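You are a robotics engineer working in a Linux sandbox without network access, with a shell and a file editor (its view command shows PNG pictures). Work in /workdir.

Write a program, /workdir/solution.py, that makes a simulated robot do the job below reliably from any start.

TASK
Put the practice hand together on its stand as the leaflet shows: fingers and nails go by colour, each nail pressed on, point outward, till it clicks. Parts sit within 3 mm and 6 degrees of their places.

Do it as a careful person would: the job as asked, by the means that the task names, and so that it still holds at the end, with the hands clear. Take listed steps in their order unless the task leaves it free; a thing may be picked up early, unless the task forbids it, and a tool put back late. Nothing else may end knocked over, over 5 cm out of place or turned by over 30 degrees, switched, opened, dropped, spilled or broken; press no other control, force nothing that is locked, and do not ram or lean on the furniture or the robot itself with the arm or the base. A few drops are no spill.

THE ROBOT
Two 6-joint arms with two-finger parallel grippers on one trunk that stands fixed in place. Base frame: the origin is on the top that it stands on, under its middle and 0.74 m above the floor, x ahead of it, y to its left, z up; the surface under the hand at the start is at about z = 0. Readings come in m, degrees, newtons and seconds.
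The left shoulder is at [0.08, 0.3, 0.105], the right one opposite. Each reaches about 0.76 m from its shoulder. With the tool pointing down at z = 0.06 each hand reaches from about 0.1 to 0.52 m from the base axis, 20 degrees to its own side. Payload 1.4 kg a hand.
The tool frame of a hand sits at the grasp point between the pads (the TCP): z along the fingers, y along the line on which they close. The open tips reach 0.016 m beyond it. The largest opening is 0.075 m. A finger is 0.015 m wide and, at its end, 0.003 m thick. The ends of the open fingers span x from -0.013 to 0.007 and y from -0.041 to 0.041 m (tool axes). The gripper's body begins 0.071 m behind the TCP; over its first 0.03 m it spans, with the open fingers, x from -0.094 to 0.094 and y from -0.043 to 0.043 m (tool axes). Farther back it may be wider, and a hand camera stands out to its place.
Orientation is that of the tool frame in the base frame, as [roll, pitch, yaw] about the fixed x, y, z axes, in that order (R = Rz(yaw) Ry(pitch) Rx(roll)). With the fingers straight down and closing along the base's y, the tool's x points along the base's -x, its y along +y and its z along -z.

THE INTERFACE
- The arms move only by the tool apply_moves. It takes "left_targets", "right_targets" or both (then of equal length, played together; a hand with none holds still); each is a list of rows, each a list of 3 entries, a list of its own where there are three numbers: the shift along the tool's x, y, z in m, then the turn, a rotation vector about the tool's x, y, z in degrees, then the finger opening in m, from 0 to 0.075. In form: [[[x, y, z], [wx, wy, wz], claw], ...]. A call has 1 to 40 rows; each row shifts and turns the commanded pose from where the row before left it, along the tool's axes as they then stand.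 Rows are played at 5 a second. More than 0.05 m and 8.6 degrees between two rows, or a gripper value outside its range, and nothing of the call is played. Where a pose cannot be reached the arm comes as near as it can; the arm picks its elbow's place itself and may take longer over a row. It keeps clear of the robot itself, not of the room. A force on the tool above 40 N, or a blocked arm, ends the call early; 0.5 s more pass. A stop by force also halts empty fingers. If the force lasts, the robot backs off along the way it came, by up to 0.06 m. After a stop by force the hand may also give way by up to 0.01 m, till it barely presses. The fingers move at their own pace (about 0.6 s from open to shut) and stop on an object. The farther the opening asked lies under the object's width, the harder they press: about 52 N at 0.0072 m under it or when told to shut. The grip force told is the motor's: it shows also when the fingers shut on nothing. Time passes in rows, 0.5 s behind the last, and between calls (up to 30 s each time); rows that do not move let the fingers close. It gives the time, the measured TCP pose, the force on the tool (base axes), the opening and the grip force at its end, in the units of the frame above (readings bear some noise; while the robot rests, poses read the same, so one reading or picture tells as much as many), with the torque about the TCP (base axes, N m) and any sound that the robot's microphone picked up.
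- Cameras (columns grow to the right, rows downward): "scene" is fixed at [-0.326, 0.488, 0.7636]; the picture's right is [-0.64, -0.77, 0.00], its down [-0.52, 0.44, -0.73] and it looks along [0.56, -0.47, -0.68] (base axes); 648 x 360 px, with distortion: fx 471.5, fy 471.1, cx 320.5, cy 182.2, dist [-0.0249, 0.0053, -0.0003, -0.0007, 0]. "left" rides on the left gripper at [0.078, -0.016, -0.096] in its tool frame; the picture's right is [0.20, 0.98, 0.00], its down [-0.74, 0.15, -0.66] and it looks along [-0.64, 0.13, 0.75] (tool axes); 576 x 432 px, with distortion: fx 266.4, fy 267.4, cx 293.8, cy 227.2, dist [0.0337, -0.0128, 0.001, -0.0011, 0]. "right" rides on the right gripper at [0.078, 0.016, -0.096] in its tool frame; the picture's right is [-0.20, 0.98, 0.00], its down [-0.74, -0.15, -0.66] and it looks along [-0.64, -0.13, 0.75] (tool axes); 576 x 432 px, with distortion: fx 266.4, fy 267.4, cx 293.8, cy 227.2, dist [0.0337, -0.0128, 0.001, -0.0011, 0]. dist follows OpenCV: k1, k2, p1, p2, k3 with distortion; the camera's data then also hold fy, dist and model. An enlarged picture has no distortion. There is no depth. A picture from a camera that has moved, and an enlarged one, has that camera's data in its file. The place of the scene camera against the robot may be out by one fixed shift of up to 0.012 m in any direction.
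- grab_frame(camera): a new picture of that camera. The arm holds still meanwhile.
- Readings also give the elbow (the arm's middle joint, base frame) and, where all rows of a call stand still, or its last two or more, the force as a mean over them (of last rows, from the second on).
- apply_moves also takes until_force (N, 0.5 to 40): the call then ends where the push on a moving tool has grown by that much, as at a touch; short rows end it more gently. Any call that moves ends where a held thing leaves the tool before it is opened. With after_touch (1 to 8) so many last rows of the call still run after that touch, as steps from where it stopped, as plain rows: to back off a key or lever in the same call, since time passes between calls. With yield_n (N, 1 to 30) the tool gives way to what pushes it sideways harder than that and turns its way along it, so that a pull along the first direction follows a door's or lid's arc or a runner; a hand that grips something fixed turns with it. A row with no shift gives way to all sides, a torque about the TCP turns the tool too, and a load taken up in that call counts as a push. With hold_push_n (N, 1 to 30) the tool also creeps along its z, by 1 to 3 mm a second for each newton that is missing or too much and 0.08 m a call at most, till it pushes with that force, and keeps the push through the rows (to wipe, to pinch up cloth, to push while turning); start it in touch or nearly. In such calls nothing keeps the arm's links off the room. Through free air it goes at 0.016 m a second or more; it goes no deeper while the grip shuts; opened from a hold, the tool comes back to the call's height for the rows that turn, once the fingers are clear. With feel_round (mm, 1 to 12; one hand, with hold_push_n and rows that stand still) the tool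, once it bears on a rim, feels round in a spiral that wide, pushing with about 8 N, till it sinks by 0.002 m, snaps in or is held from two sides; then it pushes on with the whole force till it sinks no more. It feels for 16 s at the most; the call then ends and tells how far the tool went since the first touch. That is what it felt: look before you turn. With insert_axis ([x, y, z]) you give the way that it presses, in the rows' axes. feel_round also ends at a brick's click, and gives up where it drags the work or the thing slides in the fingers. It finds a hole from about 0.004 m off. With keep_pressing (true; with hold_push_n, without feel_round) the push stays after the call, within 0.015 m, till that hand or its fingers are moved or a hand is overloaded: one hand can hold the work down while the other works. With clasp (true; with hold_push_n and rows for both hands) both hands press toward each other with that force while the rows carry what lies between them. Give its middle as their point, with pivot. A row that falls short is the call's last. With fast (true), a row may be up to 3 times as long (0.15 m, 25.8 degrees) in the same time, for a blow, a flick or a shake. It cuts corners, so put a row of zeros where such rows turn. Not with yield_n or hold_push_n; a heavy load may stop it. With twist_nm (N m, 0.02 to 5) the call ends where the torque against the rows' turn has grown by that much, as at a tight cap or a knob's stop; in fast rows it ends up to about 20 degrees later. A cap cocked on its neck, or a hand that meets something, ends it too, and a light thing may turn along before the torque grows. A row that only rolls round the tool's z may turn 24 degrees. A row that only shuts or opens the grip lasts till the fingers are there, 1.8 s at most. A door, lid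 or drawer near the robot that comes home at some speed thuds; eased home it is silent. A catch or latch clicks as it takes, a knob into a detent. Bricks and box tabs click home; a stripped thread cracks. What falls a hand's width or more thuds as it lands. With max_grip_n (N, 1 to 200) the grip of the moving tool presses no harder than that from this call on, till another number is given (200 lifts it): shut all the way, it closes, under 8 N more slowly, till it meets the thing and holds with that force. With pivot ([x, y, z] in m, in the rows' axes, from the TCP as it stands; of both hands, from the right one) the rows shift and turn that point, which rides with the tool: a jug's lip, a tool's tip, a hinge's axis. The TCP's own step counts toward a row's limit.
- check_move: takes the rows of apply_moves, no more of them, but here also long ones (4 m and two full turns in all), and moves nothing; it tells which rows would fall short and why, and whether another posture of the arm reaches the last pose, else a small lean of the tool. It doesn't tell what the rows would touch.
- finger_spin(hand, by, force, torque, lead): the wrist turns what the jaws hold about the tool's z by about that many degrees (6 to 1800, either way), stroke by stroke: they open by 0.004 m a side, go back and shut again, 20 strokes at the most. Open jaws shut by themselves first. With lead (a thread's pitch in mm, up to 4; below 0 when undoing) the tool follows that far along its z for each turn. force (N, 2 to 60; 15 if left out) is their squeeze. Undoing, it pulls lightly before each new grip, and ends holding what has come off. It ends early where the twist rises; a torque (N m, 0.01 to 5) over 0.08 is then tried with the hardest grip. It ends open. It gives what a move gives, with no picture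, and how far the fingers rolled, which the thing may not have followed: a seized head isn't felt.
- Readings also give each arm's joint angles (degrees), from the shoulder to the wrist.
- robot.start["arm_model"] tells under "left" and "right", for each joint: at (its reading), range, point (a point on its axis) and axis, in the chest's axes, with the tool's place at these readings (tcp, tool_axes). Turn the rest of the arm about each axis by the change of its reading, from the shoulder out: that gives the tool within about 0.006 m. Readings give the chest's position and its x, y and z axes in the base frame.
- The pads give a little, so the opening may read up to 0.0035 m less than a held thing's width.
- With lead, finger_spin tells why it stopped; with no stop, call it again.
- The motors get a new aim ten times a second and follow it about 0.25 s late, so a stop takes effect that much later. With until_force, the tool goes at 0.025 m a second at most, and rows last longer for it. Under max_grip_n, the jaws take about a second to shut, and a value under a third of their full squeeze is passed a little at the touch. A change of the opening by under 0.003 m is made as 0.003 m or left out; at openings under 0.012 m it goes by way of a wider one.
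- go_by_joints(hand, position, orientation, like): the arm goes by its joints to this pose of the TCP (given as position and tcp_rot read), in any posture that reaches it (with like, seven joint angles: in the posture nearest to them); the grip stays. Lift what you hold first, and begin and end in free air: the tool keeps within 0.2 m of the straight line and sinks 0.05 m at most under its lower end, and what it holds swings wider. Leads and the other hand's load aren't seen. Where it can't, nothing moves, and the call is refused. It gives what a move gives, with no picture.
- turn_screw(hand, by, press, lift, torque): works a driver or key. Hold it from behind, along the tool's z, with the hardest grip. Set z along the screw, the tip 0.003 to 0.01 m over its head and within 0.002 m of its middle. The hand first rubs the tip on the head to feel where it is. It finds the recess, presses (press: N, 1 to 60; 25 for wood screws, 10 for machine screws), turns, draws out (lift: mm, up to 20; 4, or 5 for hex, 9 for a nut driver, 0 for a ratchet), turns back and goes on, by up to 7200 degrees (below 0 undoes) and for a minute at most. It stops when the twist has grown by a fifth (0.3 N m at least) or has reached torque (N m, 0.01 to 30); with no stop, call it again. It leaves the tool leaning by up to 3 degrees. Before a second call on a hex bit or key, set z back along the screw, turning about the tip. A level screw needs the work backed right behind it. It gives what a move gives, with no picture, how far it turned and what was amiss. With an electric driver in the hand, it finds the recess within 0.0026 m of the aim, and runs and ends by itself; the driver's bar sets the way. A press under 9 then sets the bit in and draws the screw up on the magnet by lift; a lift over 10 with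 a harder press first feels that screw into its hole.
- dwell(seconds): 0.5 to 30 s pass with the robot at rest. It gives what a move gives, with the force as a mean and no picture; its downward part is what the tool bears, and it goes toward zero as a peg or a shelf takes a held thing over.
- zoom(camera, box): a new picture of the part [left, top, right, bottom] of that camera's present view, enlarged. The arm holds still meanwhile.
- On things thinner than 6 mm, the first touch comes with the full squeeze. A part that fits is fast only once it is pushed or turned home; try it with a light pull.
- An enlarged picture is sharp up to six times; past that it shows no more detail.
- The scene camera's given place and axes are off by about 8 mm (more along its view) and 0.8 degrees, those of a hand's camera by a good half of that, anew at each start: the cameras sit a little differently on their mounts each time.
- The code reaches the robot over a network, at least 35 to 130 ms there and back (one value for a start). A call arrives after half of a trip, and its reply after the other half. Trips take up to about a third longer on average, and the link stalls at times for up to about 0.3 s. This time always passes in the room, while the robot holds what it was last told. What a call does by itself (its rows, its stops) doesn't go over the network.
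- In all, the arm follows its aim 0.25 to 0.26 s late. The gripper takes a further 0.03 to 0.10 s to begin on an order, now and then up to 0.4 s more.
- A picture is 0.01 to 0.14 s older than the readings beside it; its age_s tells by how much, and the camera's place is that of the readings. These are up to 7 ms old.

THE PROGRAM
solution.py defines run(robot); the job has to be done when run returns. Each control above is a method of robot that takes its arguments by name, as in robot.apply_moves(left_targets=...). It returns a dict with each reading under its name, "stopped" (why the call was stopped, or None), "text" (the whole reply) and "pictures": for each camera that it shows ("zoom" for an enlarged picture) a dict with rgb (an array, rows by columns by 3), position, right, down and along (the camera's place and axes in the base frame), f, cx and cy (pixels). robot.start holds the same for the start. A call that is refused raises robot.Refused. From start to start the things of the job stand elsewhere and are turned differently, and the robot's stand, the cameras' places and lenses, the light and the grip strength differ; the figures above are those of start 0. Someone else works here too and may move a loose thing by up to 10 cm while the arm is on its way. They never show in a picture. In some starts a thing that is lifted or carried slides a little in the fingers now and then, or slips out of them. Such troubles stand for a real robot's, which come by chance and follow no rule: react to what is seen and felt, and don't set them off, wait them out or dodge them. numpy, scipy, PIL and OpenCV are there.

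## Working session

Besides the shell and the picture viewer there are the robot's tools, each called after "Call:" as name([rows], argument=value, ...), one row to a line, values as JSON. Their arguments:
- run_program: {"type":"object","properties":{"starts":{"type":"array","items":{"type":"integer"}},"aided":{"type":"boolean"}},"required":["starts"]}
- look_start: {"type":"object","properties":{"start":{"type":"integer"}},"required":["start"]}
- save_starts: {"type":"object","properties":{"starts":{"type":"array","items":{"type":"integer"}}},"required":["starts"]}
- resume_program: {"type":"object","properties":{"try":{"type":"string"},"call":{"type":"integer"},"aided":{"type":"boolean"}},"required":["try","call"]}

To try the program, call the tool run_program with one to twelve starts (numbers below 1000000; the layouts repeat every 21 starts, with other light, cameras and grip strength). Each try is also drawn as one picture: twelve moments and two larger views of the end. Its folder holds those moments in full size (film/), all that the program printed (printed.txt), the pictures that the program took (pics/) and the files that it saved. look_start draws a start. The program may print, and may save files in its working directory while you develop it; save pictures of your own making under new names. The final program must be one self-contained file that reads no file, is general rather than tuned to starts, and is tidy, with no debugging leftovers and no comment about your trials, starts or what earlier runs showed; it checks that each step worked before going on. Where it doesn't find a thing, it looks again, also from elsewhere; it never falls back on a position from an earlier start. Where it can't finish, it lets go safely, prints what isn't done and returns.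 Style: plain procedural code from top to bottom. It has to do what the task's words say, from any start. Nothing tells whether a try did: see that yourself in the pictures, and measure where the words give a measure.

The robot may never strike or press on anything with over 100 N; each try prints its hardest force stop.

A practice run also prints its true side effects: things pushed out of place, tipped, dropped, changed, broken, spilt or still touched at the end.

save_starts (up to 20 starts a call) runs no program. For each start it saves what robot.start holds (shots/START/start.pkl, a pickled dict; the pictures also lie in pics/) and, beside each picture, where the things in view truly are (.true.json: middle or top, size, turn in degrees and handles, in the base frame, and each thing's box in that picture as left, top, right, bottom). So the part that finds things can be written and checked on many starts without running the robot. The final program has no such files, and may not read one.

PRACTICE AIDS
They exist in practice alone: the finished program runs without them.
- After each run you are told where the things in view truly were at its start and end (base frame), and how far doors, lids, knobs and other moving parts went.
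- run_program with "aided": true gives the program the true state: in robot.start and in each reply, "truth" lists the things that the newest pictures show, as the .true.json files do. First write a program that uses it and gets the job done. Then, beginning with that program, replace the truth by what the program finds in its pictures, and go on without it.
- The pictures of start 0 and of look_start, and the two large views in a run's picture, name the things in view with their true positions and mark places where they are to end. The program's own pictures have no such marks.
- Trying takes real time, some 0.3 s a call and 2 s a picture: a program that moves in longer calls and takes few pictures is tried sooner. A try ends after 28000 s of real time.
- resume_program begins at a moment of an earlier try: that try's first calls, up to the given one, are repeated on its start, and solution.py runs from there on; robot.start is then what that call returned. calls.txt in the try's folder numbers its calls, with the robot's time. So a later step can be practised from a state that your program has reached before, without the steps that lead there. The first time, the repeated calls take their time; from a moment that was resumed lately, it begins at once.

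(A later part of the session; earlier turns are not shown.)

```bash
cd /workdir; cat > ls2.py <<'E'
import json,pickle,numpy as np,cv2
for s in range(24):
    t=json.load(open(f'shots/{s}/pics/000_scene.true.json'))
    d=pickle.load(open(f'shots/{s}/start.pkl','rb'))
    T={}
    for c in ('scene','left','right'):
        for o in json.load(open(f'shots/{s}/pics/000_{c}.true.json'))['things']: T[o['name']]=o
    def f(n):
        o=T.get(n)
        return 'none' if o is None else '%.2f,%.2f,%4d'%(o['centre'][0],o['centre'][1],o['yaw'])
    print(s,'stand',f('hand stand'),'palm',f('practice palm'),'leaf',f('leaflet'),'hold',f('tip holder'),'glass',f('tall glass'), d['left_position'],d['right_position'])
    print('     F',[ '%.2f,%.2f,%d,t%d'%(o['centre'][0],o['centre'][1],o['yaw'],o['tilt']) for n,o in T.items() if 'ball' in n])
    print('     N',[ '%.2f,%.2f,%.3f,%d,t%d'%(*o['centre'],o['yaw'],o['tilt']) for n,o in T.items() if 'nail' in n], [n for n in T if not any(k in n for k in('ball','nail','stand','palm','leaf','holder','glass','brush'))], set(tuple(o['size']) for n,o in T.items() if 'nail' in n or 'palm' in n))
E
python3 ls2.py
cat > solution.py <<'E'
import numpy as np
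def run(robot):
    for b in ([100,0,280,100],):
        pass
    r=robot.zoom(camera='scene',box=[10,40,260,270])
    r=robot.zoom(camera='scene',box=[20,100,140,190])
    r=robot.zoom(camera='scene',box=[100,60,220,160])
    r=robot.zoom(camera='scene',box=[60,160,180,260])
    r=robot.zoom(camera='scene',box=[140,120,260,220])
    r=robot.zoom(camera='scene',box=[225,270,335,345])
    r=robot.zoom(camera='scene',box=[300,110,440,215])
    r=robot.zoom(camera='scene',box=[200,165,345,260])
    print(r['text'])
    print({k:(v if k!='rgb' else v.shape) for k,v in r['pictures']['zoom'].items()})
E
```

```text
0 stand 0.36,0.15, -92 palm 0.23,0.36, -76 leaf 0.63,0.22, -86 hold 0.35,-0.10,  90 glass 0.69,-0.40, -90 [0.3982, 0.2959, 0.1162] [0.3974, -0.2956, 0.1205]
     F ['0.15,0.21,160,t0', '0.15,-0.03,-75,t0', '0.23,-0.21,-52,t0', '0.26,0.01,85,t0', '0.10,-0.10,86,t0']
     N ['0.28,-0.12,0.006,-138,t24', '0.45,-0.21,0.006,86,t24', '0.45,-0.03,0.006,-69,t24', '0.49,-0.13,0.006,-138,t24', '0.40,-0.10,0.006,114,t24'] [] {(0.016, 0.028, 0.012), (0.103, 0.151, 0.021)}
1 stand 0.51,-0.07,   9 palm 0.71,0.08,  -6 leaf 0.58,-0.34, 175 hold 0.24,-0.05,   0 glass none [0.3936, 0.2964, 0.1157] [0.3882, -0.221, 0.1205]
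     F ['0.04,0.12,-101,t0', '0.30,0.12,8,t0', '0.09,-0.01,-22,t0', '0.35,0.15,15,t0', '0.23,0.09,3,t0']
     N ['0.34,0.01,0.006,-155,t24', '0.18,0.03,0.006,51,t24', '0.38,0.07,0.006,52,t170', '0.28,-0.24,0.006,4,t24', '0.20,-0.15,0.006,79,t24'] [] {(0.016, 0.028, 0.012), (0.103, 0.151, 0.021)}
2 stand 0.49,-0.02,  -3 palm 0.74,-0.13,  49 leaf 0.45,-0.35,-178 hold 0.25,-0.07,  -4 glass none [0.3975, 0.2958, 0.1159] [0.3877, -0.2203, 0.121]
     F ['0.19,0.06,-98,t0', '0.30,0.07,108,t0', '0.14,0.16,3,t0', '0.41,0.20,62,t0', '0.21,0.20,159,t0']
     N ['0.29,0.00,0.006,-93,t24', '0.12,0.13,0.009,-98,t41', '0.35,-0.07,0.020,-4,t0', '0.29,-0.08,0.011,-167,t42', '0.24,-0.01,0.006,-154,t24'] [] {(0.016, 0.028, 0.012), (0.103, 0.151, 0.021)}
3 stand 0.34,-0.09,  91 palm 0.13,0.13,  -6 leaf 0.61,0.00, -89 hold 0.35,-0.35,  90 glass none [0.3974, 0.2956, 0.1141] [0.3974, -0.2962, 0.1206]
     F ['0.33,-0.53,134,t0', '0.26,-0.27,26,t0', '0.16,-0.53,-19,t0', '0.17,-0.26,102,t0', '0.24,-0.43,14,t0']
     N ['0.47,-0.32,0.006,30,t24', '0.46,-0.37,0.006,-22,t24', '0.49,-0.26,0.006,7,t24', '0.29,-0.45,0.006,51,t24'] [] {(0.016, 0.028, 0.012), (0.103, 0.151, 0.021)}
4 stand 0.51,0.01,   4 palm 0.75,0.10,-128 leaf 0.55,-0.26,-176 hold 0.24,-0.05,   0 glass -0.05,-0.39, 180 [0.3955, 0.2956, 0.1239] [0.3801, -0.4094, 0.129]
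     F ['0.16,-0.10,89,t0', '0.28,0.05,-6,t0', '0.08,0.16,78,t0', '0.35,0.07,9,t0', '0.20,0.05,-91,t0']
     N ['0.28,-0.05,0.012,-36,t0', '0.09,0.08,0.006,5,t24', '0.33,-0.10,0.006,92,t24', '0.23,-0.14,0.006,173,t24', '0.14,0.03,0.006,14,t24'] [] {(0.016, 0.028, 0.012), (0.103, 0.151, 0.021)}
5 stand 0.29,0.15, -94 palm 0.33,0.40, -25 leaf 0.56,0.12, -84 hold 0.37,-0.11,  82 glass 0.64,-0.45, -90 [0.3964, 0.2956, 0.1152] [0.3975, -0.2959, 0.1205]
     F ['0.13,-0.06,8,t0', '0.12,-0.00,89,t0', '0.24,-0.36,-67,t0', '0.23,-0.01,104,t0', '0.06,-0.11,59,t0']
     N ['0.31,-0.12,0.006,-9,t24', '0.44,-0.27,0.006,164,t24', '0.24,-0.11,0.006,-126,t24', '0.38,-0.09,0.011,108,t42', '0.16,-0.16,0.006,-148,t24'] [] {(0.016, 0.028, 0.012), (0.103, 0.151, 0.021)}
6 stand 0.50,-0.06,   1 palm 0.74,-0.00,  46 leaf 0.46,-0.33,-173 hold 0.24,-0.05,   0 glass none [0.3938, 0.2957, 0.1163] [0.3882, -0.2212, 0.1214]
     F ['0.15,-0.21,40,t0', '0.38,0.17,20,t0', '0.16,0.08,-179,t0', '0.36,0.06,3,t0', '0.28,0.13,83,t0']
     N ['0.29,-0.04,0.020,0,t0', '0.09,0.00,0.006,163,t24', '0.32,-0.12,0.006,-169,t24', '0.24,-0.04,0.020,0,t0', '0.28,0.06,0.006,119,t24'] [] {(0.016, 0.028, 0.012), (0.103, 0.151, 0.021)}
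7 stand 0.48,-0.05,  -1 palm 0.72,-0.03,-162 leaf 0.59,-0.33, 172 hold 0.22,-0.07,  -7 glass none [0.395, 0.2959, 0.1183] [0.3881, -0.2197, 0.1316]
     F ['0.04,0.08,95,t0', '0.29,0.07,0,t0', '0.14,0.18,-53,t0', '0.37,0.14,115,t0', '0.21,0.06,169,t0']
     N ['0.29,0.14,0.006,-117,t170', '0.16,0.01,0.006,57,t24', '0.34,0.04,0.006,-22,t24', '0.24,-0.01,0.006,26,t24', '0.17,-0.04,0.005,-72,t42'] [] {(0.016, 0.028, 0.012), (0.103, 0.151, 0.021)}
8 stand 0.35,0.15,  83 palm 0.22,0.45, 153 leaf 0.63,0.27, -85 hold 0.35,-0.10,  90 glass 0.69,-0.40, -90 [0.3962, 0.2954, 0.1152] [0.3969, -0.2958, 0.1208]
     F ['0.23,-0.12,44,t0', '0.25,-0.05,-72,t0', '0.14,-0.24,21,t0', '0.08,-0.02,10,t0', '0.17,-0.04,-173,t0']
     N ['0.38,-0.06,0.006,-88,t24', '0.45,-0.12,0.006,-83,t24', '0.34,-0.01,0.020,90,t0', '0.32,-0.16,0.006,-103,t0', '0.52,-0.09,0.006,-152,t24'] [] {(0.016, 0.028, 0.012), (0.103, 0.151, 0.021)}
9 stand 0.38,0.20,  40 palm 0.53,0.36, -67 leaf 0.62,-0.00,-133 hold 0.21,-0.00,  45 glass 0.24,-0.45,-135 [0.3967, 0.2959, 0.1273] [0.3055, -0.2962, 0.1256]
     F ['0.08,-0.12,-158,t0', '0.16,0.12,44,t0', '-0.03,0.12,-40,t0', '0.19,0.17,42,t0', '0.14,0.04,50,t0']
     N ['0.22,0.06,0.006,-174,t24', '0.31,-0.04,0.006,12,t24', '0.35,-0.08,0.006,20,t24'] [] {(0.016, 0.028, 0.012), (0.103, 0.151, 0.021)}
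10 stand 0.37,0.13, -84 palm 0.34,0.38, -68 leaf 0.65,0.17, -90 hold 0.35,-0.15,  90 glass 0.69,-0.45, -90 [0.3975, 0.2958, 0.1154] [0.3977, -0.2959, 0.1202]
     F ['0.36,-0.35,87,t0', '0.22,-0.11,92,t0', '0.03,-0.12,86,t0', '0.20,-0.04,73,t0', '0.26,-0.20,-53,t0']
     N ['0.27,-0.06,0.006,-5,t24', '0.20,-0.32,0.006,170,t24', '0.44,-0.09,0.006,3,t24', '0.40,-0.11,0.006,-177,t24', '0.34,-0.20,0.020,90,t0'] [] {(0.016, 0.028, 0.012), (0.103, 0.151, 0.021)}
11 stand 0.34,0.13,  96 palm 0.21,0.36, -43 leaf 0.66,0.13, -92 hold 0.34,-0.16,  85 glass 0.69,-0.45, -90 [0.3964, 0.2953, 0.1153] [0.3979, -0.296, 0.1204]
     F ['0.14,0.16,-165,t0', '0.21,-0.11,-85,t0', '0.21,-0.31,154,t0', '0.20,-0.05,-58,t0', '0.25,-0.16,103,t0']
     N ['0.43,-0.07,0.006,-52,t24', '0.35,-0.29,0.006,-170,t24', '0.28,-0.03,0.006,-124,t24', '0.29,-0.16,0.006,162,t170', '0.21,-0.21,0.006,-27,t24'] [] {(0.016, 0.028, 0.012), (0.103, 0.151, 0.021)}
12 stand 0.25,-0.06,-101 palm 0.30,0.17,-118 leaf 0.61,-0.06, -85 hold 0.37,-0.38, 101 glass none [0.3967, 0.2956, 0.1151] [0.3974, -0.2965, 0.1206]
     F ['0.14,-0.28,-2,t0', '0.23,-0.30,82,t0', '0.32,-0.57,66,t0', '0.05,-0.15,-4,t0', '0.26,-0.36,98,t0']
     N ['0.30,-0.31,0.006,31,t24', '0.23,-0.43,0.006,79,t24', '0.37,-0.23,0.006,144,t24', '0.40,-0.36,0.005,153,t42', '0.38,-0.42,0.020,101,t0'] [] {(0.016, 0.028, 0.012), (0.103, 0.151, 0.021)}
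13 stand 0.36,-0.20, 133 palm 0.22,0.02,  67 leaf 0.48,0.04, -46 hold none glass none [0.3047, 0.2977, 0.128] [0.1878, -0.6283, 0.1189]
     F ['0.68,-0.54,129,t0', '0.40,-0.44,111,t0', '0.57,-0.58,-88,t0', '0.27,-0.40,113,t0', '0.46,-0.51,-136,t0']
     N ['0.47,-0.40,0.006,-51,t24', '0.62,-0.53,0.006,-162,t24', '0.54,-0.23,0.006,-8,t24', '0.49,-0.45,0.006,35,t24', '0.55,-0.43,0.006,168,t24'] ['cotton bud pot'] {(0.016, 0.028, 0.012), (0.103, 0.151, 0.021)}
14 stand 0.49,-0.02,   0 palm 0.75,0.09,-125 leaf 0.54,-0.32,-170 hold 0.24,-0.05,   0 glass none [0.3951, 0.2959, 0.117] [0.3879, -0.2209, 0.1207]
     F ['0.30,0.19,-104,t0', '0.28,0.08,-11,t0', '0.10,0.06,-92,t0', '0.47,0.18,4,t0', '0.35,0.06,174,t0']
     N ['0.34,-0.12,0.006,39,t24', '0.23,-0.13,0.006,136,t24', '0.37,-0.04,0.006,23,t170', '0.23,0.05,0.006,-94,t24', '0.17,-0.14,0.006,-123,t24'] [] {(0.016, 0.028, 0.012), (0.103, 0.151, 0.021)}
15 stand 0.49,-0.04,   5 palm 0.75,0.04, 115 leaf 0.51,-0.33,-174 hold 0.24,-0.05,   0 glass none [0.3964, 0.2957, 0.1147] [0.3876, -0.2198, 0.1205]
     F ['0.23,-0.16,-89,t0', '0.32,0.17,21,t0', '0.20,0.17,75,t0', '0.38,0.16,-13,t0', '0.20,0.03,32,t0']
     N ['0.32,-0.15,0.006,138,t24', '0.26,0.08,0.006,-43,t24', '0.33,-0.01,0.006,-147,t24', '0.25,-0.11,0.006,-116,t24', '0.15,-0.18,0.006,-81,t24'] [] {(0.016, 0.028, 0.012), (0.103, 0.151, 0.021)}
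16 stand 0.49,-0.02,   1 palm 0.75,-0.07, -65 leaf 0.52,-0.35,-174 hold 0.24,-0.05,   0 glass none [0.3978, 0.2959, 0.1163] [0.3862, -0.2216, 0.1223]
     F ['0.11,0.14,-121,t0', '0.37,0.19,17,t0', '0.11,0.04,5,t0', '0.34,0.08,-1,t0', '0.21,0.08,113,t0']
     N ['0.32,-0.14,0.006,-23,t24', '0.20,-0.09,0.006,28,t24', '0.42,0.15,0.006,11,t24', '0.25,-0.12,0.006,-18,t24', '0.22,0.15,0.006,-30,t24'] [] {(0.016, 0.028, 0.012), (0.103, 0.151, 0.021)}
17 stand 0.40,-0.20, 134 palm 0.24,-0.00, -39 leaf 0.56,0.06, -44 hold none glass none [0.3057, 0.2961, 0.1245] [0.1879, -0.6278, 0.1185]
     F ['0.53,-0.51,168,t0', '0.31,-0.40,168,t0', '0.48,-0.63,143,t0', '0.36,-0.49,47,t0', '0.44,-0.46,156,t0']
     N ['0.53,-0.33,0.020,135,t0', '0.72,-0.34,0.006,110,t24', '0.48,-0.39,0.006,169,t24', '0.60,-0.22,0.006,-139,t24', '0.56,-0.45,0.006,-130,t24'] ['cotton bud pot'] {(0.016, 0.028, 0.012), (0.103, 0.151, 0.021)}
18 stand 0.32,-0.09,  89 palm 0.25,0.24, -69 leaf 0.59,-0.05, -85 hold 0.35,-0.35,  90 glass none [0.3969, 0.2957, 0.1151] [0.397, -0.2957, 0.1207]
     F ['0.07,-0.46,-111,t0', '0.26,-0.29,108,t0', '0.23,-0.58,163,t0', '0.15,-0.24,83,t0', '0.24,-0.36,-144,t0']
     N ['0.34,-0.31,0.020,90,t0', '0.28,-0.52,0.006,35,t24', '0.42,-0.26,0.006,153,t24', '0.47,-0.33,0.006,-179,t24', '0.43,-0.43,0.006,-117,t24'] [] {(0.016, 0.028, 0.012), (0.103, 0.151, 0.021)}
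19 stand 0.29,0.17,  88 palm 0.30,0.40, 114 leaf 0.60,0.04, -77 hold 0.35,-0.15,  90 glass 0.69,-0.45, -90 [0.3958, 0.296, 0.1101] [0.3987, -0.2961, 0.1211]
     F ['0.14,-0.15,-74,t0', '0.30,-0.01,-71,t0', '0.26,-0.32,0,t0', '0.17,-0.01,72,t0', '0.24,-0.18,124,t0']
     N ['0.27,-0.10,0.006,94,t24', '0.36,-0.32,0.006,8,t24', '0.34,-0.06,0.020,90,t0', '0.42,-0.08,0.006,-7,t24', '0.24,-0.24,0.006,53,t24'] [] {(0.016, 0.028, 0.012), (0.103, 0.151, 0.021)}
20 stand 0.32,-0.01,  90 palm 0.33,0.23,   9 leaf 0.60,-0.04, -91 hold 0.35,-0.27,  90 glass 0.69,-0.55, -90 [0.3967, 0.2957, 0.1174] [0.3953, -0.2963, 0.1231]
     F ['0.43,-0.23,6,t0', '0.13,-0.17,166,t0', '0.21,-0.42,-59,t0', '0.13,-0.04,177,t0', '0.22,-0.27,109,t0']
     N ['0.28,-0.18,0.006,110,t24', '0.21,-0.34,0.006,135,t24', '0.35,-0.14,0.006,-30,t170', '0.24,-0.19,0.006,-75,t24', '0.29,-0.25,0.006,22,t24'] [] {(0.016, 0.028, 0.012), (0.103, 0.151, 0.021)}
21 stand 0.36,0.15, -92 palm 0.23,0.36, -76 leaf 0.63,0.22, -86 hold 0.35,-0.10,  90 glass 0.69,-0.40, -90 [0.3984, 0.2961, 0.1167] [0.3975, -0.2956, 0.121]
     F ['0.15,0.21,160,t0', '0.15,-0.03,-75,t0', '0.23,-0.21,-52,t0', '0.26,0.01,85,t0', '0.10,-0.10,86,t0']
     N ['0.45,-0.21,0.006,86,t24', '0.49,-0.13,0.006,-138,t24', '0.40,-0.10,0.006,114,t24'] [] {(0.016, 0.028, 0.012), (0.103, 0.151, 0.021)}
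22 stand 0.51,-0.07,   9 palm 0.71,0.08,  -6 leaf 0.58,-0.34, 175 hold 0.24,-0.05,   0 glass none [0.3936, 0.2965, 0.1156] [0.3883, -0.2206, 0.1208]
     F ['0.04,0.12,-101,t0', '0.30,0.12,8,t0', '0.09,-0.01,-22,t0', '0.35,0.15,15,t0', '0.23,0.09,3,t0']
     N ['0.34,0.01,0.006,-155,t24', '0.18,0.03,0.006,51,t24', '0.38,0.07,0.006,52,t170', '0.28,-0.24,0.006,4,t24', '0.20,-0.15,0.006,79,t24'] [] {(0.016, 0.028, 0.012), (0.103, 0.151, 0.021)}
23 stand 0.49,-0.02,  -3 palm 0.74,-0.13,  49 leaf 0.45,-0.35,-178 hold 0.25,-0.07,  -4 glass none [0.3977, 0.2961, 0.1159] [0.3876, -0.2202, 0.1211]
     F ['0.19,0.06,-98,t0', '0.30,0.07,108,t0', '0.14,0.16,3,t0', '0.41,0.20,62,t0', '0.21,0.20,159,t0']
     N ['0.29,0.00,0.006,-93,t24', '0.35,-0.07,0.020,-4,t0', '0.29,-0.08,0.011,-167,t42', '0.24,-0.01,0.006,-154,t24'] [] {(0.016, 0.028, 0.012), (0.103, 0.151, 0.021)}
```

Call:
run_program(starts=[1], aided=true)

```text
start 1: the program ran to its end; ended at 0 s after 8 calls; force stops 0; side effects: none; picture: runs/004_start1/film.png
truly, at the start (base frame, m): hand stand middle [0.508, -0.066, 0.015], turned 9.0 degrees; practice palm middle [0.712, 0.081, 0.011], turned -6.0 degrees; red ball thumb middle [0.04, 0.122, 0.008], turned -101.0 degrees; yellow ball finger middle [0.3, 0.124, 0.008], turned 8.0 degrees; green ball finger middle [0.092, -0.014, 0.008], turned -22.0 degrees; blue ball finger middle [0.352, 0.148, 0.008], turned 15.0 degrees; purple ball finger middle [0.226, 0.085, 0.008], turned 3.0 degrees; red almond nail middle [0.336, 0.011, 0.006], turned -155.0 degrees; yellow almond nail middle [0.176, 0.032, 0.006], turned 51.0 degrees; green almond nail middle [0.377, 0.07, 0.006], turned 52.0 degrees; blue almond nail middle [0.277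, -0.236, 0.006], turned 4.0 degrees; purple almond nail middle [0.203, -0.147, 0.006], turned 79.0 degrees; leaflet middle [0.58, -0.344, 0.133], turned 175.0 degrees; tip holder middle [0.245, -0.047, 0.01], turned 0.0 degrees
truly, at the end (base frame, m): hand stand middle [0.508, -0.066, 0.015], turned 9.0 degrees; practice palm middle [0.712, 0.081, 0.011], turned -6.0 degrees; red ball thumb middle [0.04, 0.122, 0.008], turned -101.0 degrees; yellow ball finger middle [0.3, 0.124, 0.008], turned 8.0 degrees; green ball finger middle [0.092, -0.014, 0.008], turned -22.0 degrees; blue ball finger middle [0.352, 0.148, 0.008], turned 15.0 degrees; purple ball finger middle [0.226, 0.085, 0.008], turned 3.0 degrees; red almond nail middle [0.336, 0.011, 0.006], turned -155.0 degrees; yellow almond nail middle [0.176, 0.032, 0.006], turned 51.0 degrees; green almond nail middle [0.377, 0.07, 0.006], turned 52.0 degrees; blue almond nail middle [0.277, -0.236, 0.006], turned 4.0 degrees; purple almond nail middle [0.203, -0.147, 0.006], turned 79.0 degrees; leaflet middle [0.58, -0.344, 0.133], turned 175.0 degrees; tip holder middle [0.245, -0.047, 0.01], turned 0.0 degrees
3.77 times; it has an f, cx and cy of its own
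{'position': array([1.0975, 0.3789, 0.6649]), 'right': array([-0.4981,  0.8671,  0.    ]), 'down': array([ 0.545 ,  0.3131, -0.7778]), 'along': array([-0.6744, -0.3874, -0.6285]), 'f': 1673.9, 'cx': 505.2, 'cy': 64.9, 'age_s': 0.115, 'rgb': (359, 648, 3)}
```

```bash
cd /workdir; ls -R runs/004_start1; cat runs/004_start1/calls.txt; python3 -c "
import cv2,glob,numpy as np
fs=sorted(glob.glob('runs/004_start1/pics/*zoom*.png'))
ims=[cv2.imread(f) for f in fs]
print([i.shape for i in ims])
def pad(i):
    o=np.zeros((650,650,3),np.uint8);o[:i.shape[0],:i.shape[1]]=i;return o
cv2.imwrite('v/a.png',np.vstack([np.hstack([pad(ims[0]),pad(ims[1])]),np.hstack([pad(ims[2]),pad(ims[3])])]))
cv2.imwrite('v/b.png',np.vstack([np.hstack([pad(ims[4]),pad(ims[5])]),np.hstack([pad(ims[6]),pad(ims[7])])]))
"
```

```text
runs/004_start1:
calls.txt
film
film.png
pics
printed.txt
solution.py

runs/004_start1/film:
00_0s.png
01_0s.png
02_0s.png
03_0s.png
04_0s.png
05_0s.png
06_0s.png
07_0s.png
08_0s.png
09_0s.png
10_0s.png
11_0s.png

runs/004_start1/pics:
000_left.json
000_left.png
000_right.json
000_right.png
000_scene.json
000_scene.png
001_zoom.json
001_zoom.png
002_zoom.json
002_zoom.png
003_zoom.json
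003_zoom.png
004_zoom.json
004_zoom.png
005_zoom.json
005_zoom.png
006_zoom.json
006_zoom.png
007_zoom.json
007_zoom.png
008_zoom.json
008_zoom.png
1 0.0 s zoom
2 0.1 s zoom
3 0.1 s zoom
4 0.2 s zoom
5 0.2 s zoom
6 0.3 s zoom
7 0.3 s zoom
8 0.4 s zoom
[(359, 648, 3), (359, 648, 3), (359, 648, 3), (359, 648, 3), (359, 648, 3), (359, 648, 3), (359, 648, 3), (359, 648, 3)]
```

View /workdir/v/a.png

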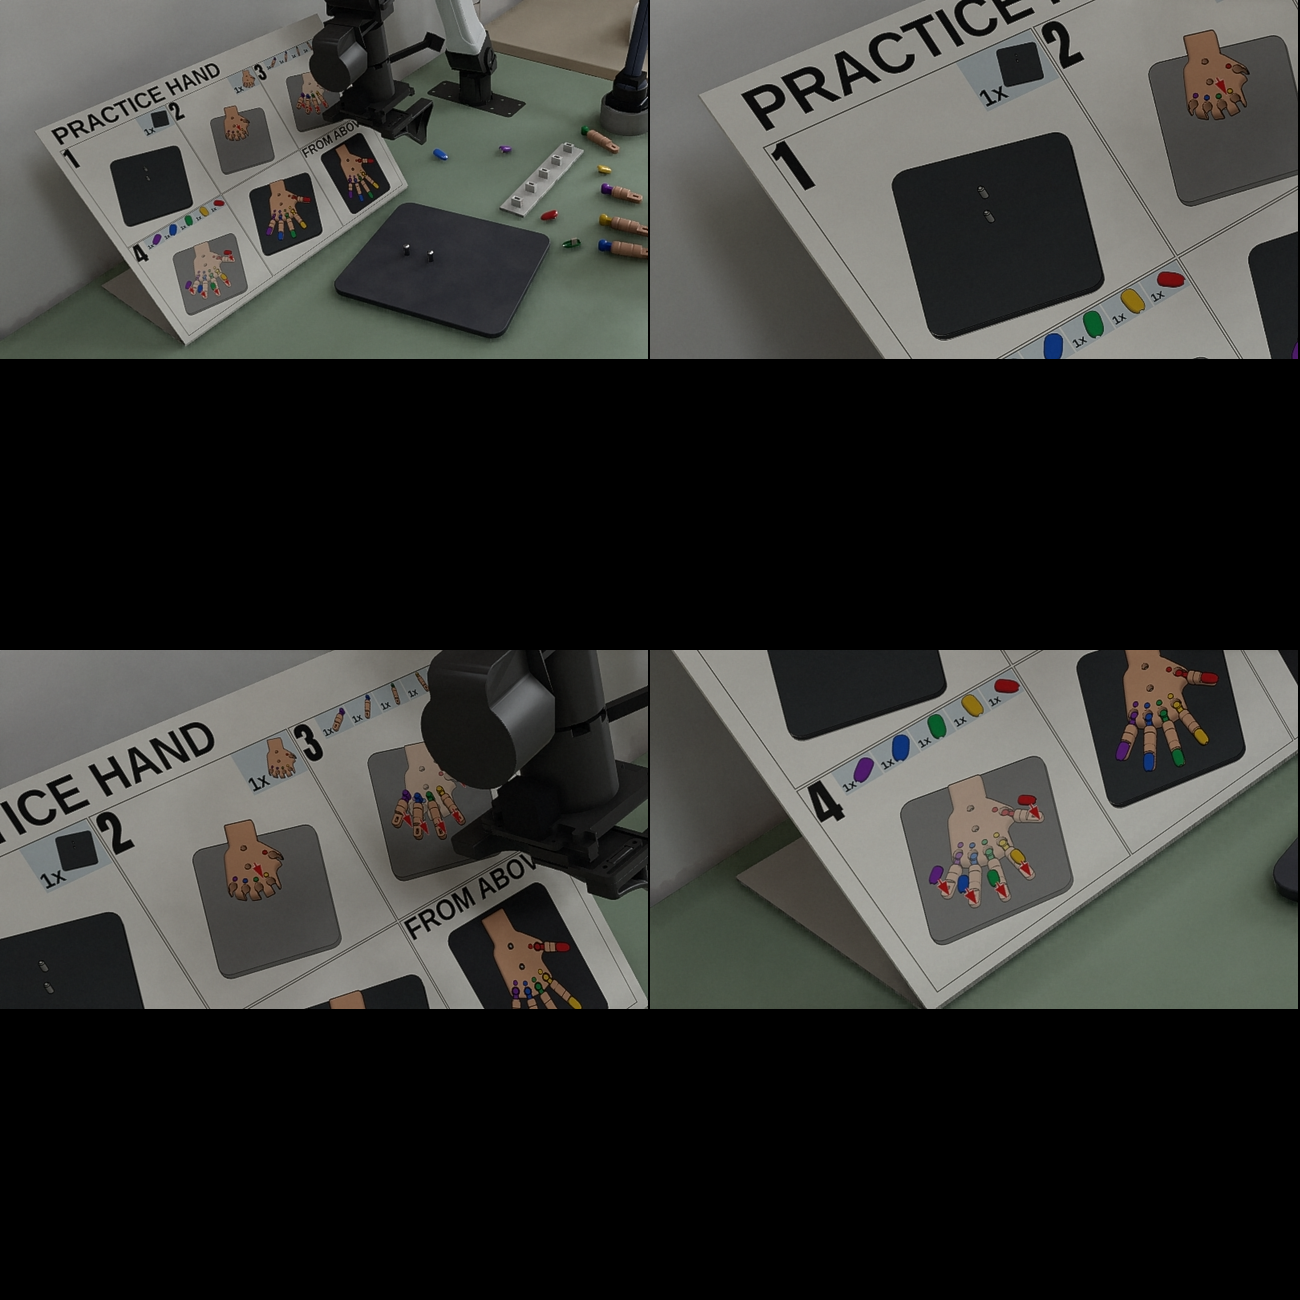

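View /workdir/v/b.png

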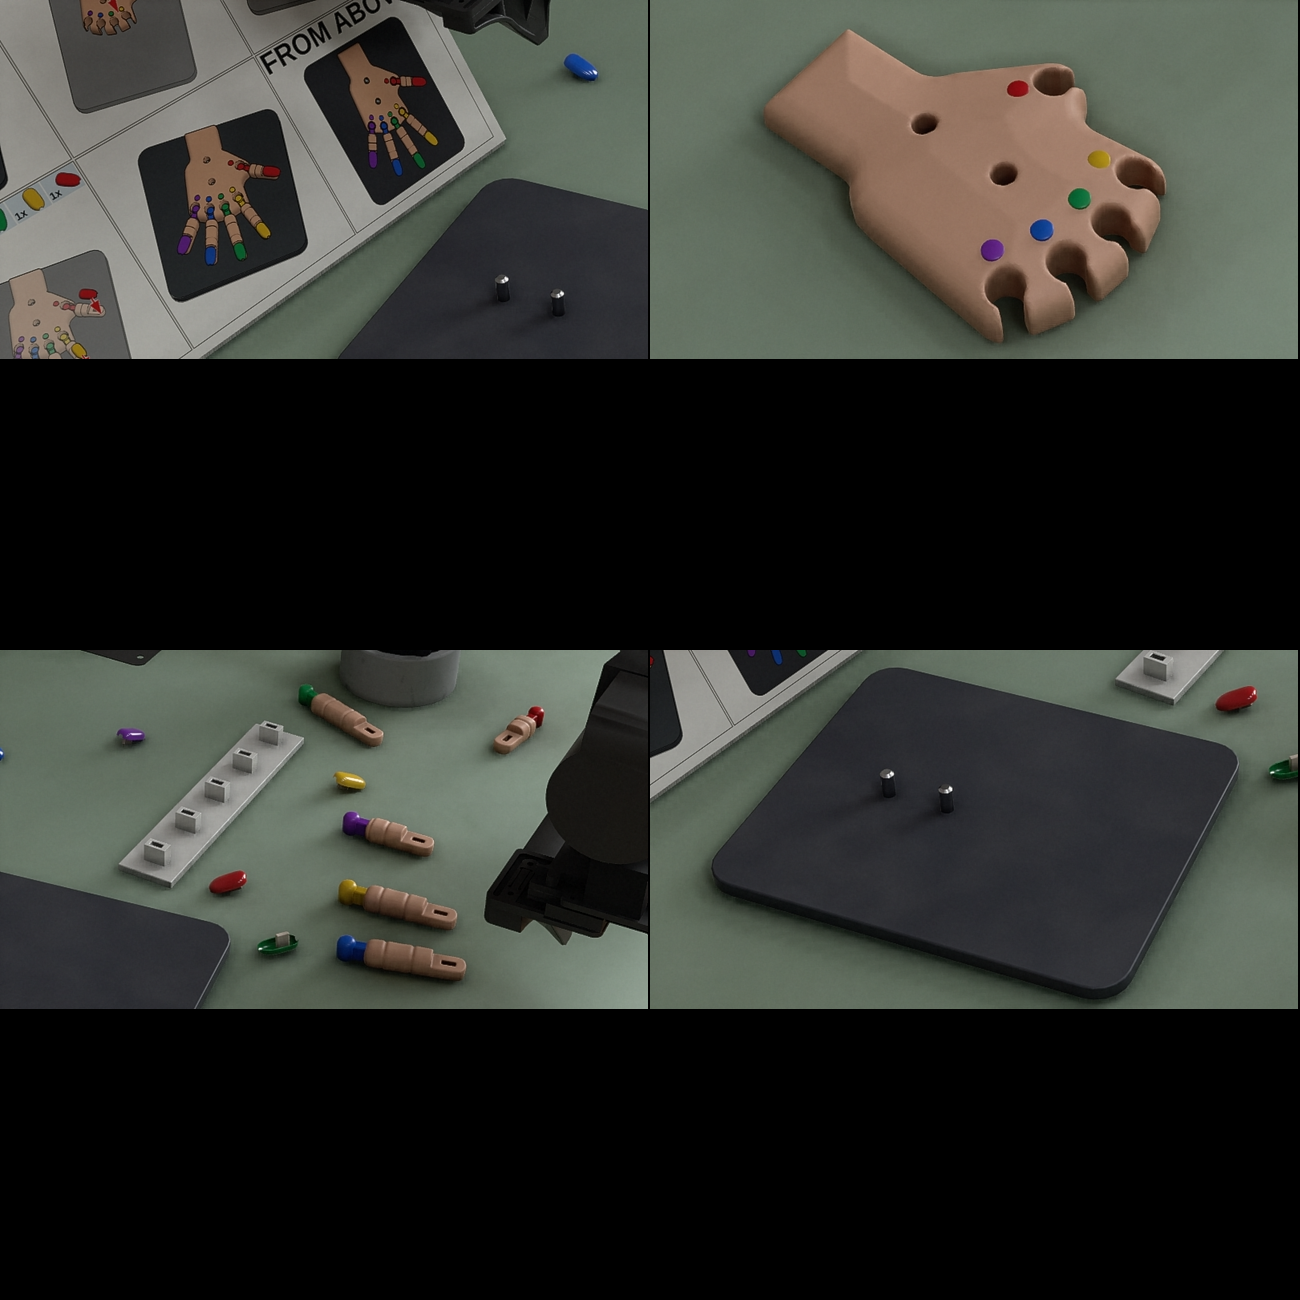

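View /workdir/runs/004_start1/film.png

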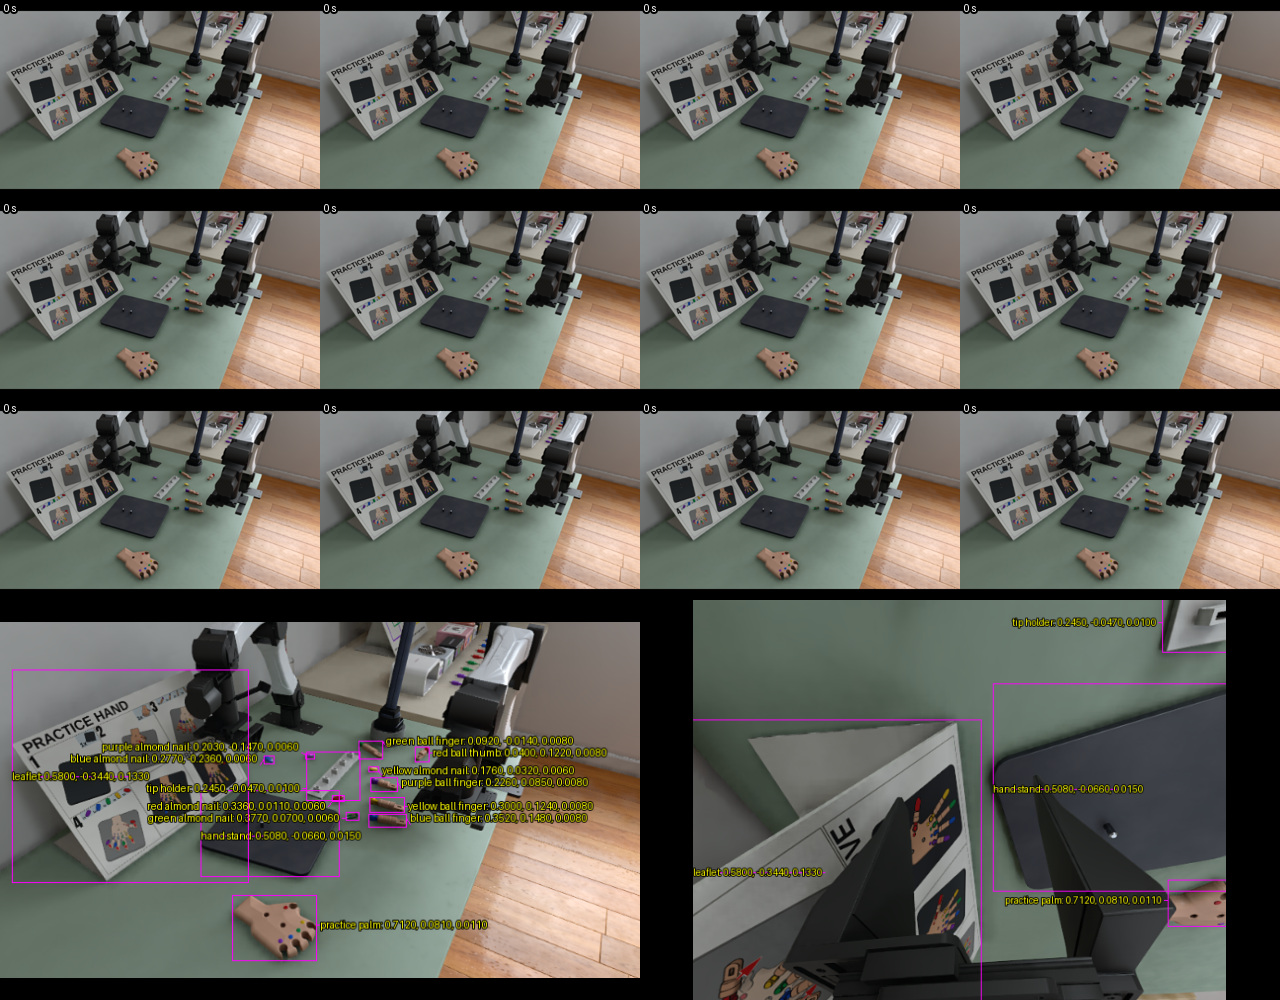

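```bash
cd /workdir; cat > solution.py <<'E'
import numpy as np, time, os, sys
from scipy.spatial.transform import Rotation as Rot
def run(robot):
    print(os.getcwd(), sys.version, os.cpu_count(), os.path.exists('/workdir/shots'))
    print([k for k in robot.start])
    t=time.time()
    r=robot.apply_moves(right_targets=[[[0,0,0],[0,0,0],0.075]])
    print(time.time()-t, r['text'], r.keys(), r['pictures'].keys())
    for d in (0.001,)*8+(-0.001,)*10:
        r=robot.apply_moves(right_targets=[[[0,d,0],[0,0,0],0.075]])
        print(d,r['t'],r['right_position'],r['right_tcp_rot'],r['right_wrist_force'],r['right_joint angles'])
    for d in (0.001,)*8+(-0.001,)*10:
        r=robot.apply_moves(right_targets=[[[d,0,0],[0,0,0],0.075]])
        print(d,r['t'],r['right_position'],r['right_tcp_rot'],r['right_wrist_force'],r['right_joint angles'])
    for d in (0.002,)*8+(-0.002,)*12:
        r=robot.apply_moves(right_targets=[[[0,0,d],[0,0,0],0.075]])
        print(d,r['t'],r['right_position'],r['right_tcp_rot'],r['right_wrist_force'],r['right_joint angles'])
    t=time.time()
    r=robot.check_move(right_targets=[[[-0.3,0,0],[0,0,0],0.075]])
    print(time.time()-t,r)
    t=time.time()
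    r=robot.go_by_joints(hand='right',position=[0.3,-0.15,0.1],orientation=[180,0,180])
    print(time.time()-t,r['text'])
    t=time.time()
    r=robot.dwell(seconds=2)
    print(time.time()-t,r['text'])
    t=time.time()
    r=robot.grab_frame(camera='right')
    print(time.time()-t,r['text'], r.keys())
    t=time.time()
    r=robot.zoom(camera='right',box=[200,100,392,244])
    print(time.time()-t,r['text'], r.keys(), {k:(v if k!='rgb' else v.shape) for k,v in r['pictures']['zoom'].items()})
    t=time.time()
    r=robot.apply_moves(right_targets=[[[0,0,0],[0,0,0],0.0]]*5)
    print(time.time()-t,r['text'])
    r=robot.grab_frame(camera='right')
    t=time.time(); a=np.random.rand(1000,1000); a@a; print('mm',time.time()-t)
E
```

```text
(no output)
```

Call:
run_program(starts=[0], aided=true)

```text
start 0: the program ran to its end; ended at 49 s after 64 calls; force stops 0; side effects: none; picture: runs/005_start0/film.png
truly, at the start (base frame, m): hand stand middle [0.361, 0.152, 0.015], turned -92.0 degrees; practice palm middle [0.232, 0.361, 0.011], turned -76.0 degrees; red ball thumb middle [0.146, 0.213, 0.008], turned 160.0 degrees; yellow ball finger middle [0.155, -0.029, 0.008], turned -75.0 degrees; green ball finger middle [0.227, -0.212, 0.008], turned -52.0 degrees; blue ball finger middle [0.256, 0.008, 0.008], turned 85.0 degrees; purple ball finger middle [0.096, -0.099, 0.008], turned 86.0 degrees; red almond nail middle [0.276, -0.124, 0.006], turned -138.0 degrees; yellow almond nail middle [0.446, -0.213, 0.006], turned 86.0 degrees; green almond nail middle [0.448, -0.027, 0.006], turned -69.0 degrees; blue almond nail middle [0.491, -0.132, 0.006], turned -138.0 degrees; purple almond nail middle [0.398, -0.103, 0.006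], turned 114.0 degrees; tip holder middle [0.347, -0.105, 0.01], turned 90.0 degrees; leaflet middle [0.628, 0.22, 0.133], turned -86.0 degrees; tall glass middle [0.69, -0.399, 0.075], turned -90.0 degrees; art brush middle [0.705, -0.385, 0.125], turned 5.0 degrees
truly, at the end (base frame, m): hand stand middle [0.361, 0.152, 0.015], turned -92.0 degrees; practice palm middle [0.232, 0.361, 0.011], turned -76.0 degrees; red ball thumb middle [0.146, 0.213, 0.008], turned 160.0 degrees; yellow ball finger middle [0.155, -0.029, 0.008], turned -75.0 degrees; green ball finger middle [0.227, -0.212, 0.008], turned -52.0 degrees; blue ball finger middle [0.256, 0.008, 0.008], turned 85.0 degrees; purple ball finger middle [0.096, -0.099, 0.008], turned 86.0 degrees; red almond nail middle [0.276, -0.124, 0.006], turned -138.0 degrees; yellow almond nail middle [0.446, -0.213, 0.006], turned 86.0 degrees; green almond nail middle [0.448, -0.027, 0.006], turned -69.0 degrees; blue almond nail middle [0.491, -0.132, 0.006], turned -138.0 degrees; purple almond nail middle [0.398, -0.103, 0.006], turned 114.0 degrees; tip holder middle [0.347, -0.105, 0.01], turned 90.0 degrees; leaflet middle [0.628, 0.22, 0.133], turned -86.0 degrees
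ist_force: [1.7, 0.6, 0.5]
right_wrist_torque: [0.02, 0.04, 0.04]
right_opening: 0.0749
right_finger_force: 0.1
right_joint angles: [27.8, 11.5, 0.0, 97.9, 70.8, 89.9, 27.5]
right_elbow: [0.124, -0.2658, 0.364]
chest position: [0.0001, -0.0001, 0.1051]
chest axes: [[1.0, 0.0, 0.0], [0.0, 1.0, 0.0], [0.0, 0.0, 1.0]]
1.2700061798095703 t: 47.1
left_position: [0.3983, 0.2957, 0.1162]
left_tcp_rot: [-179.7, -0.6, -180.0]
left_wrist_force: [-0.8, -0.9, -0.6]
left_mean force: [-0.06, 0.0, -0.21]
left_wrist_torque: [0.0, 0.01, 0.0]
left_opening: 0.0749
left_finger_force: 0.1
left_joint angles: [0.5, 25.3, 0.0, 75.6, 79.7, 89.7, 0.5]
left_elbow: [0.1931, 0.299, 0.3439]
right_position: [0.3006, -0.149, 0.0986]
right_tcp_rot: [-180.0, -0.4, -179.6]
right_wrist_force: [1.0, 0.0, -1.0]
right_mean force: [0.72, 0.51, 0.14]
right_wrist_torque: [-0.02, 0.0, 0.02]
right_opening: 0.0749
right_finger_force: 0.2
right_joint angles: [27.9, 11.6, 0.0, 97.9, 70.9, 89.9, 27.5]
right_elbow: [0.124, -0.2658, 0.364]
chest position: [0.0001, -0.0001, 0.1051]
chest axes: [[1.0, 0.0, 0.0], [0.0, 1.0, 0.0], [0.0, 0.0, 1.0]]
0.7732863426208496 taken dict_keys(['stopped', 'text', 'taken', 'truth', 'pictures'])
0.6460838317871094 3.01 times; it has an f, cx and cy of its own dict_keys(['stopped', 'text', '3.01 times; it has an f, cx and cy of its own', 'truth', 'pictures']) {'position': array([ 0.2232, -0.1337,  0.1954]), 'right': array([ 0.1953,  0.9808, -0.0014]), 'down': array([ 0.7439, -0.1471,  0.6519]), 'along': array([ 0.6391, -0.1283, -0.7583]), 'f': 802.6, 'cx': 280.9, 'cy': 382.1, 'age_s': 0.04, 'rgb': (435, 576, 3)}
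0.8782217502593994 t: 49.2
left_position: [0.3983, 0.2957, 0.1162]
left_tcp_rot: [-179.7, -0.6, -180.0]
left_wrist_force: [0.2, 0.1, 1.0]
left_mean force: [-0.05, 0.0, 0.01]
left_wrist_torque: [0.0, 0.05, 0.03]
left_opening: 0.0749
left_finger_force: 0.1
left_joint angles: [0.5, 25.3, 0.0, 75.6, 79.7, 89.7, 0.5]
left_elbow: [0.1931, 0.299, 0.3439]
right_position: [0.3, -0.1494, 0.0984]
right_tcp_rot: [-179.8, -0.2, -179.9]
right_wrist_force: [0.5, -0.7, -0.7]
right_mean force: [0.43, 0.21, -0.02]
right_wrist_torque: [0.02, 0.02, 0.05]
right_opening: 0.0
right_finger_force: 40.1
right_joint angles: [28.0, 11.3, 0.0, 98.2, 70.8, 90.0, 27.9]
right_elbow: [0.1229, -0.266, 0.364]
right joints allow a turn about the tool's z of: [90.0, -150.0]
chest position: [0.0001, -0.0001, 0.1051]
chest axes: [[1.0, 0.0, 0.0], [0.0, 1.0, 0.0], [0.0, 0.0, 1.0]]
mm 0.036325931549072266
```

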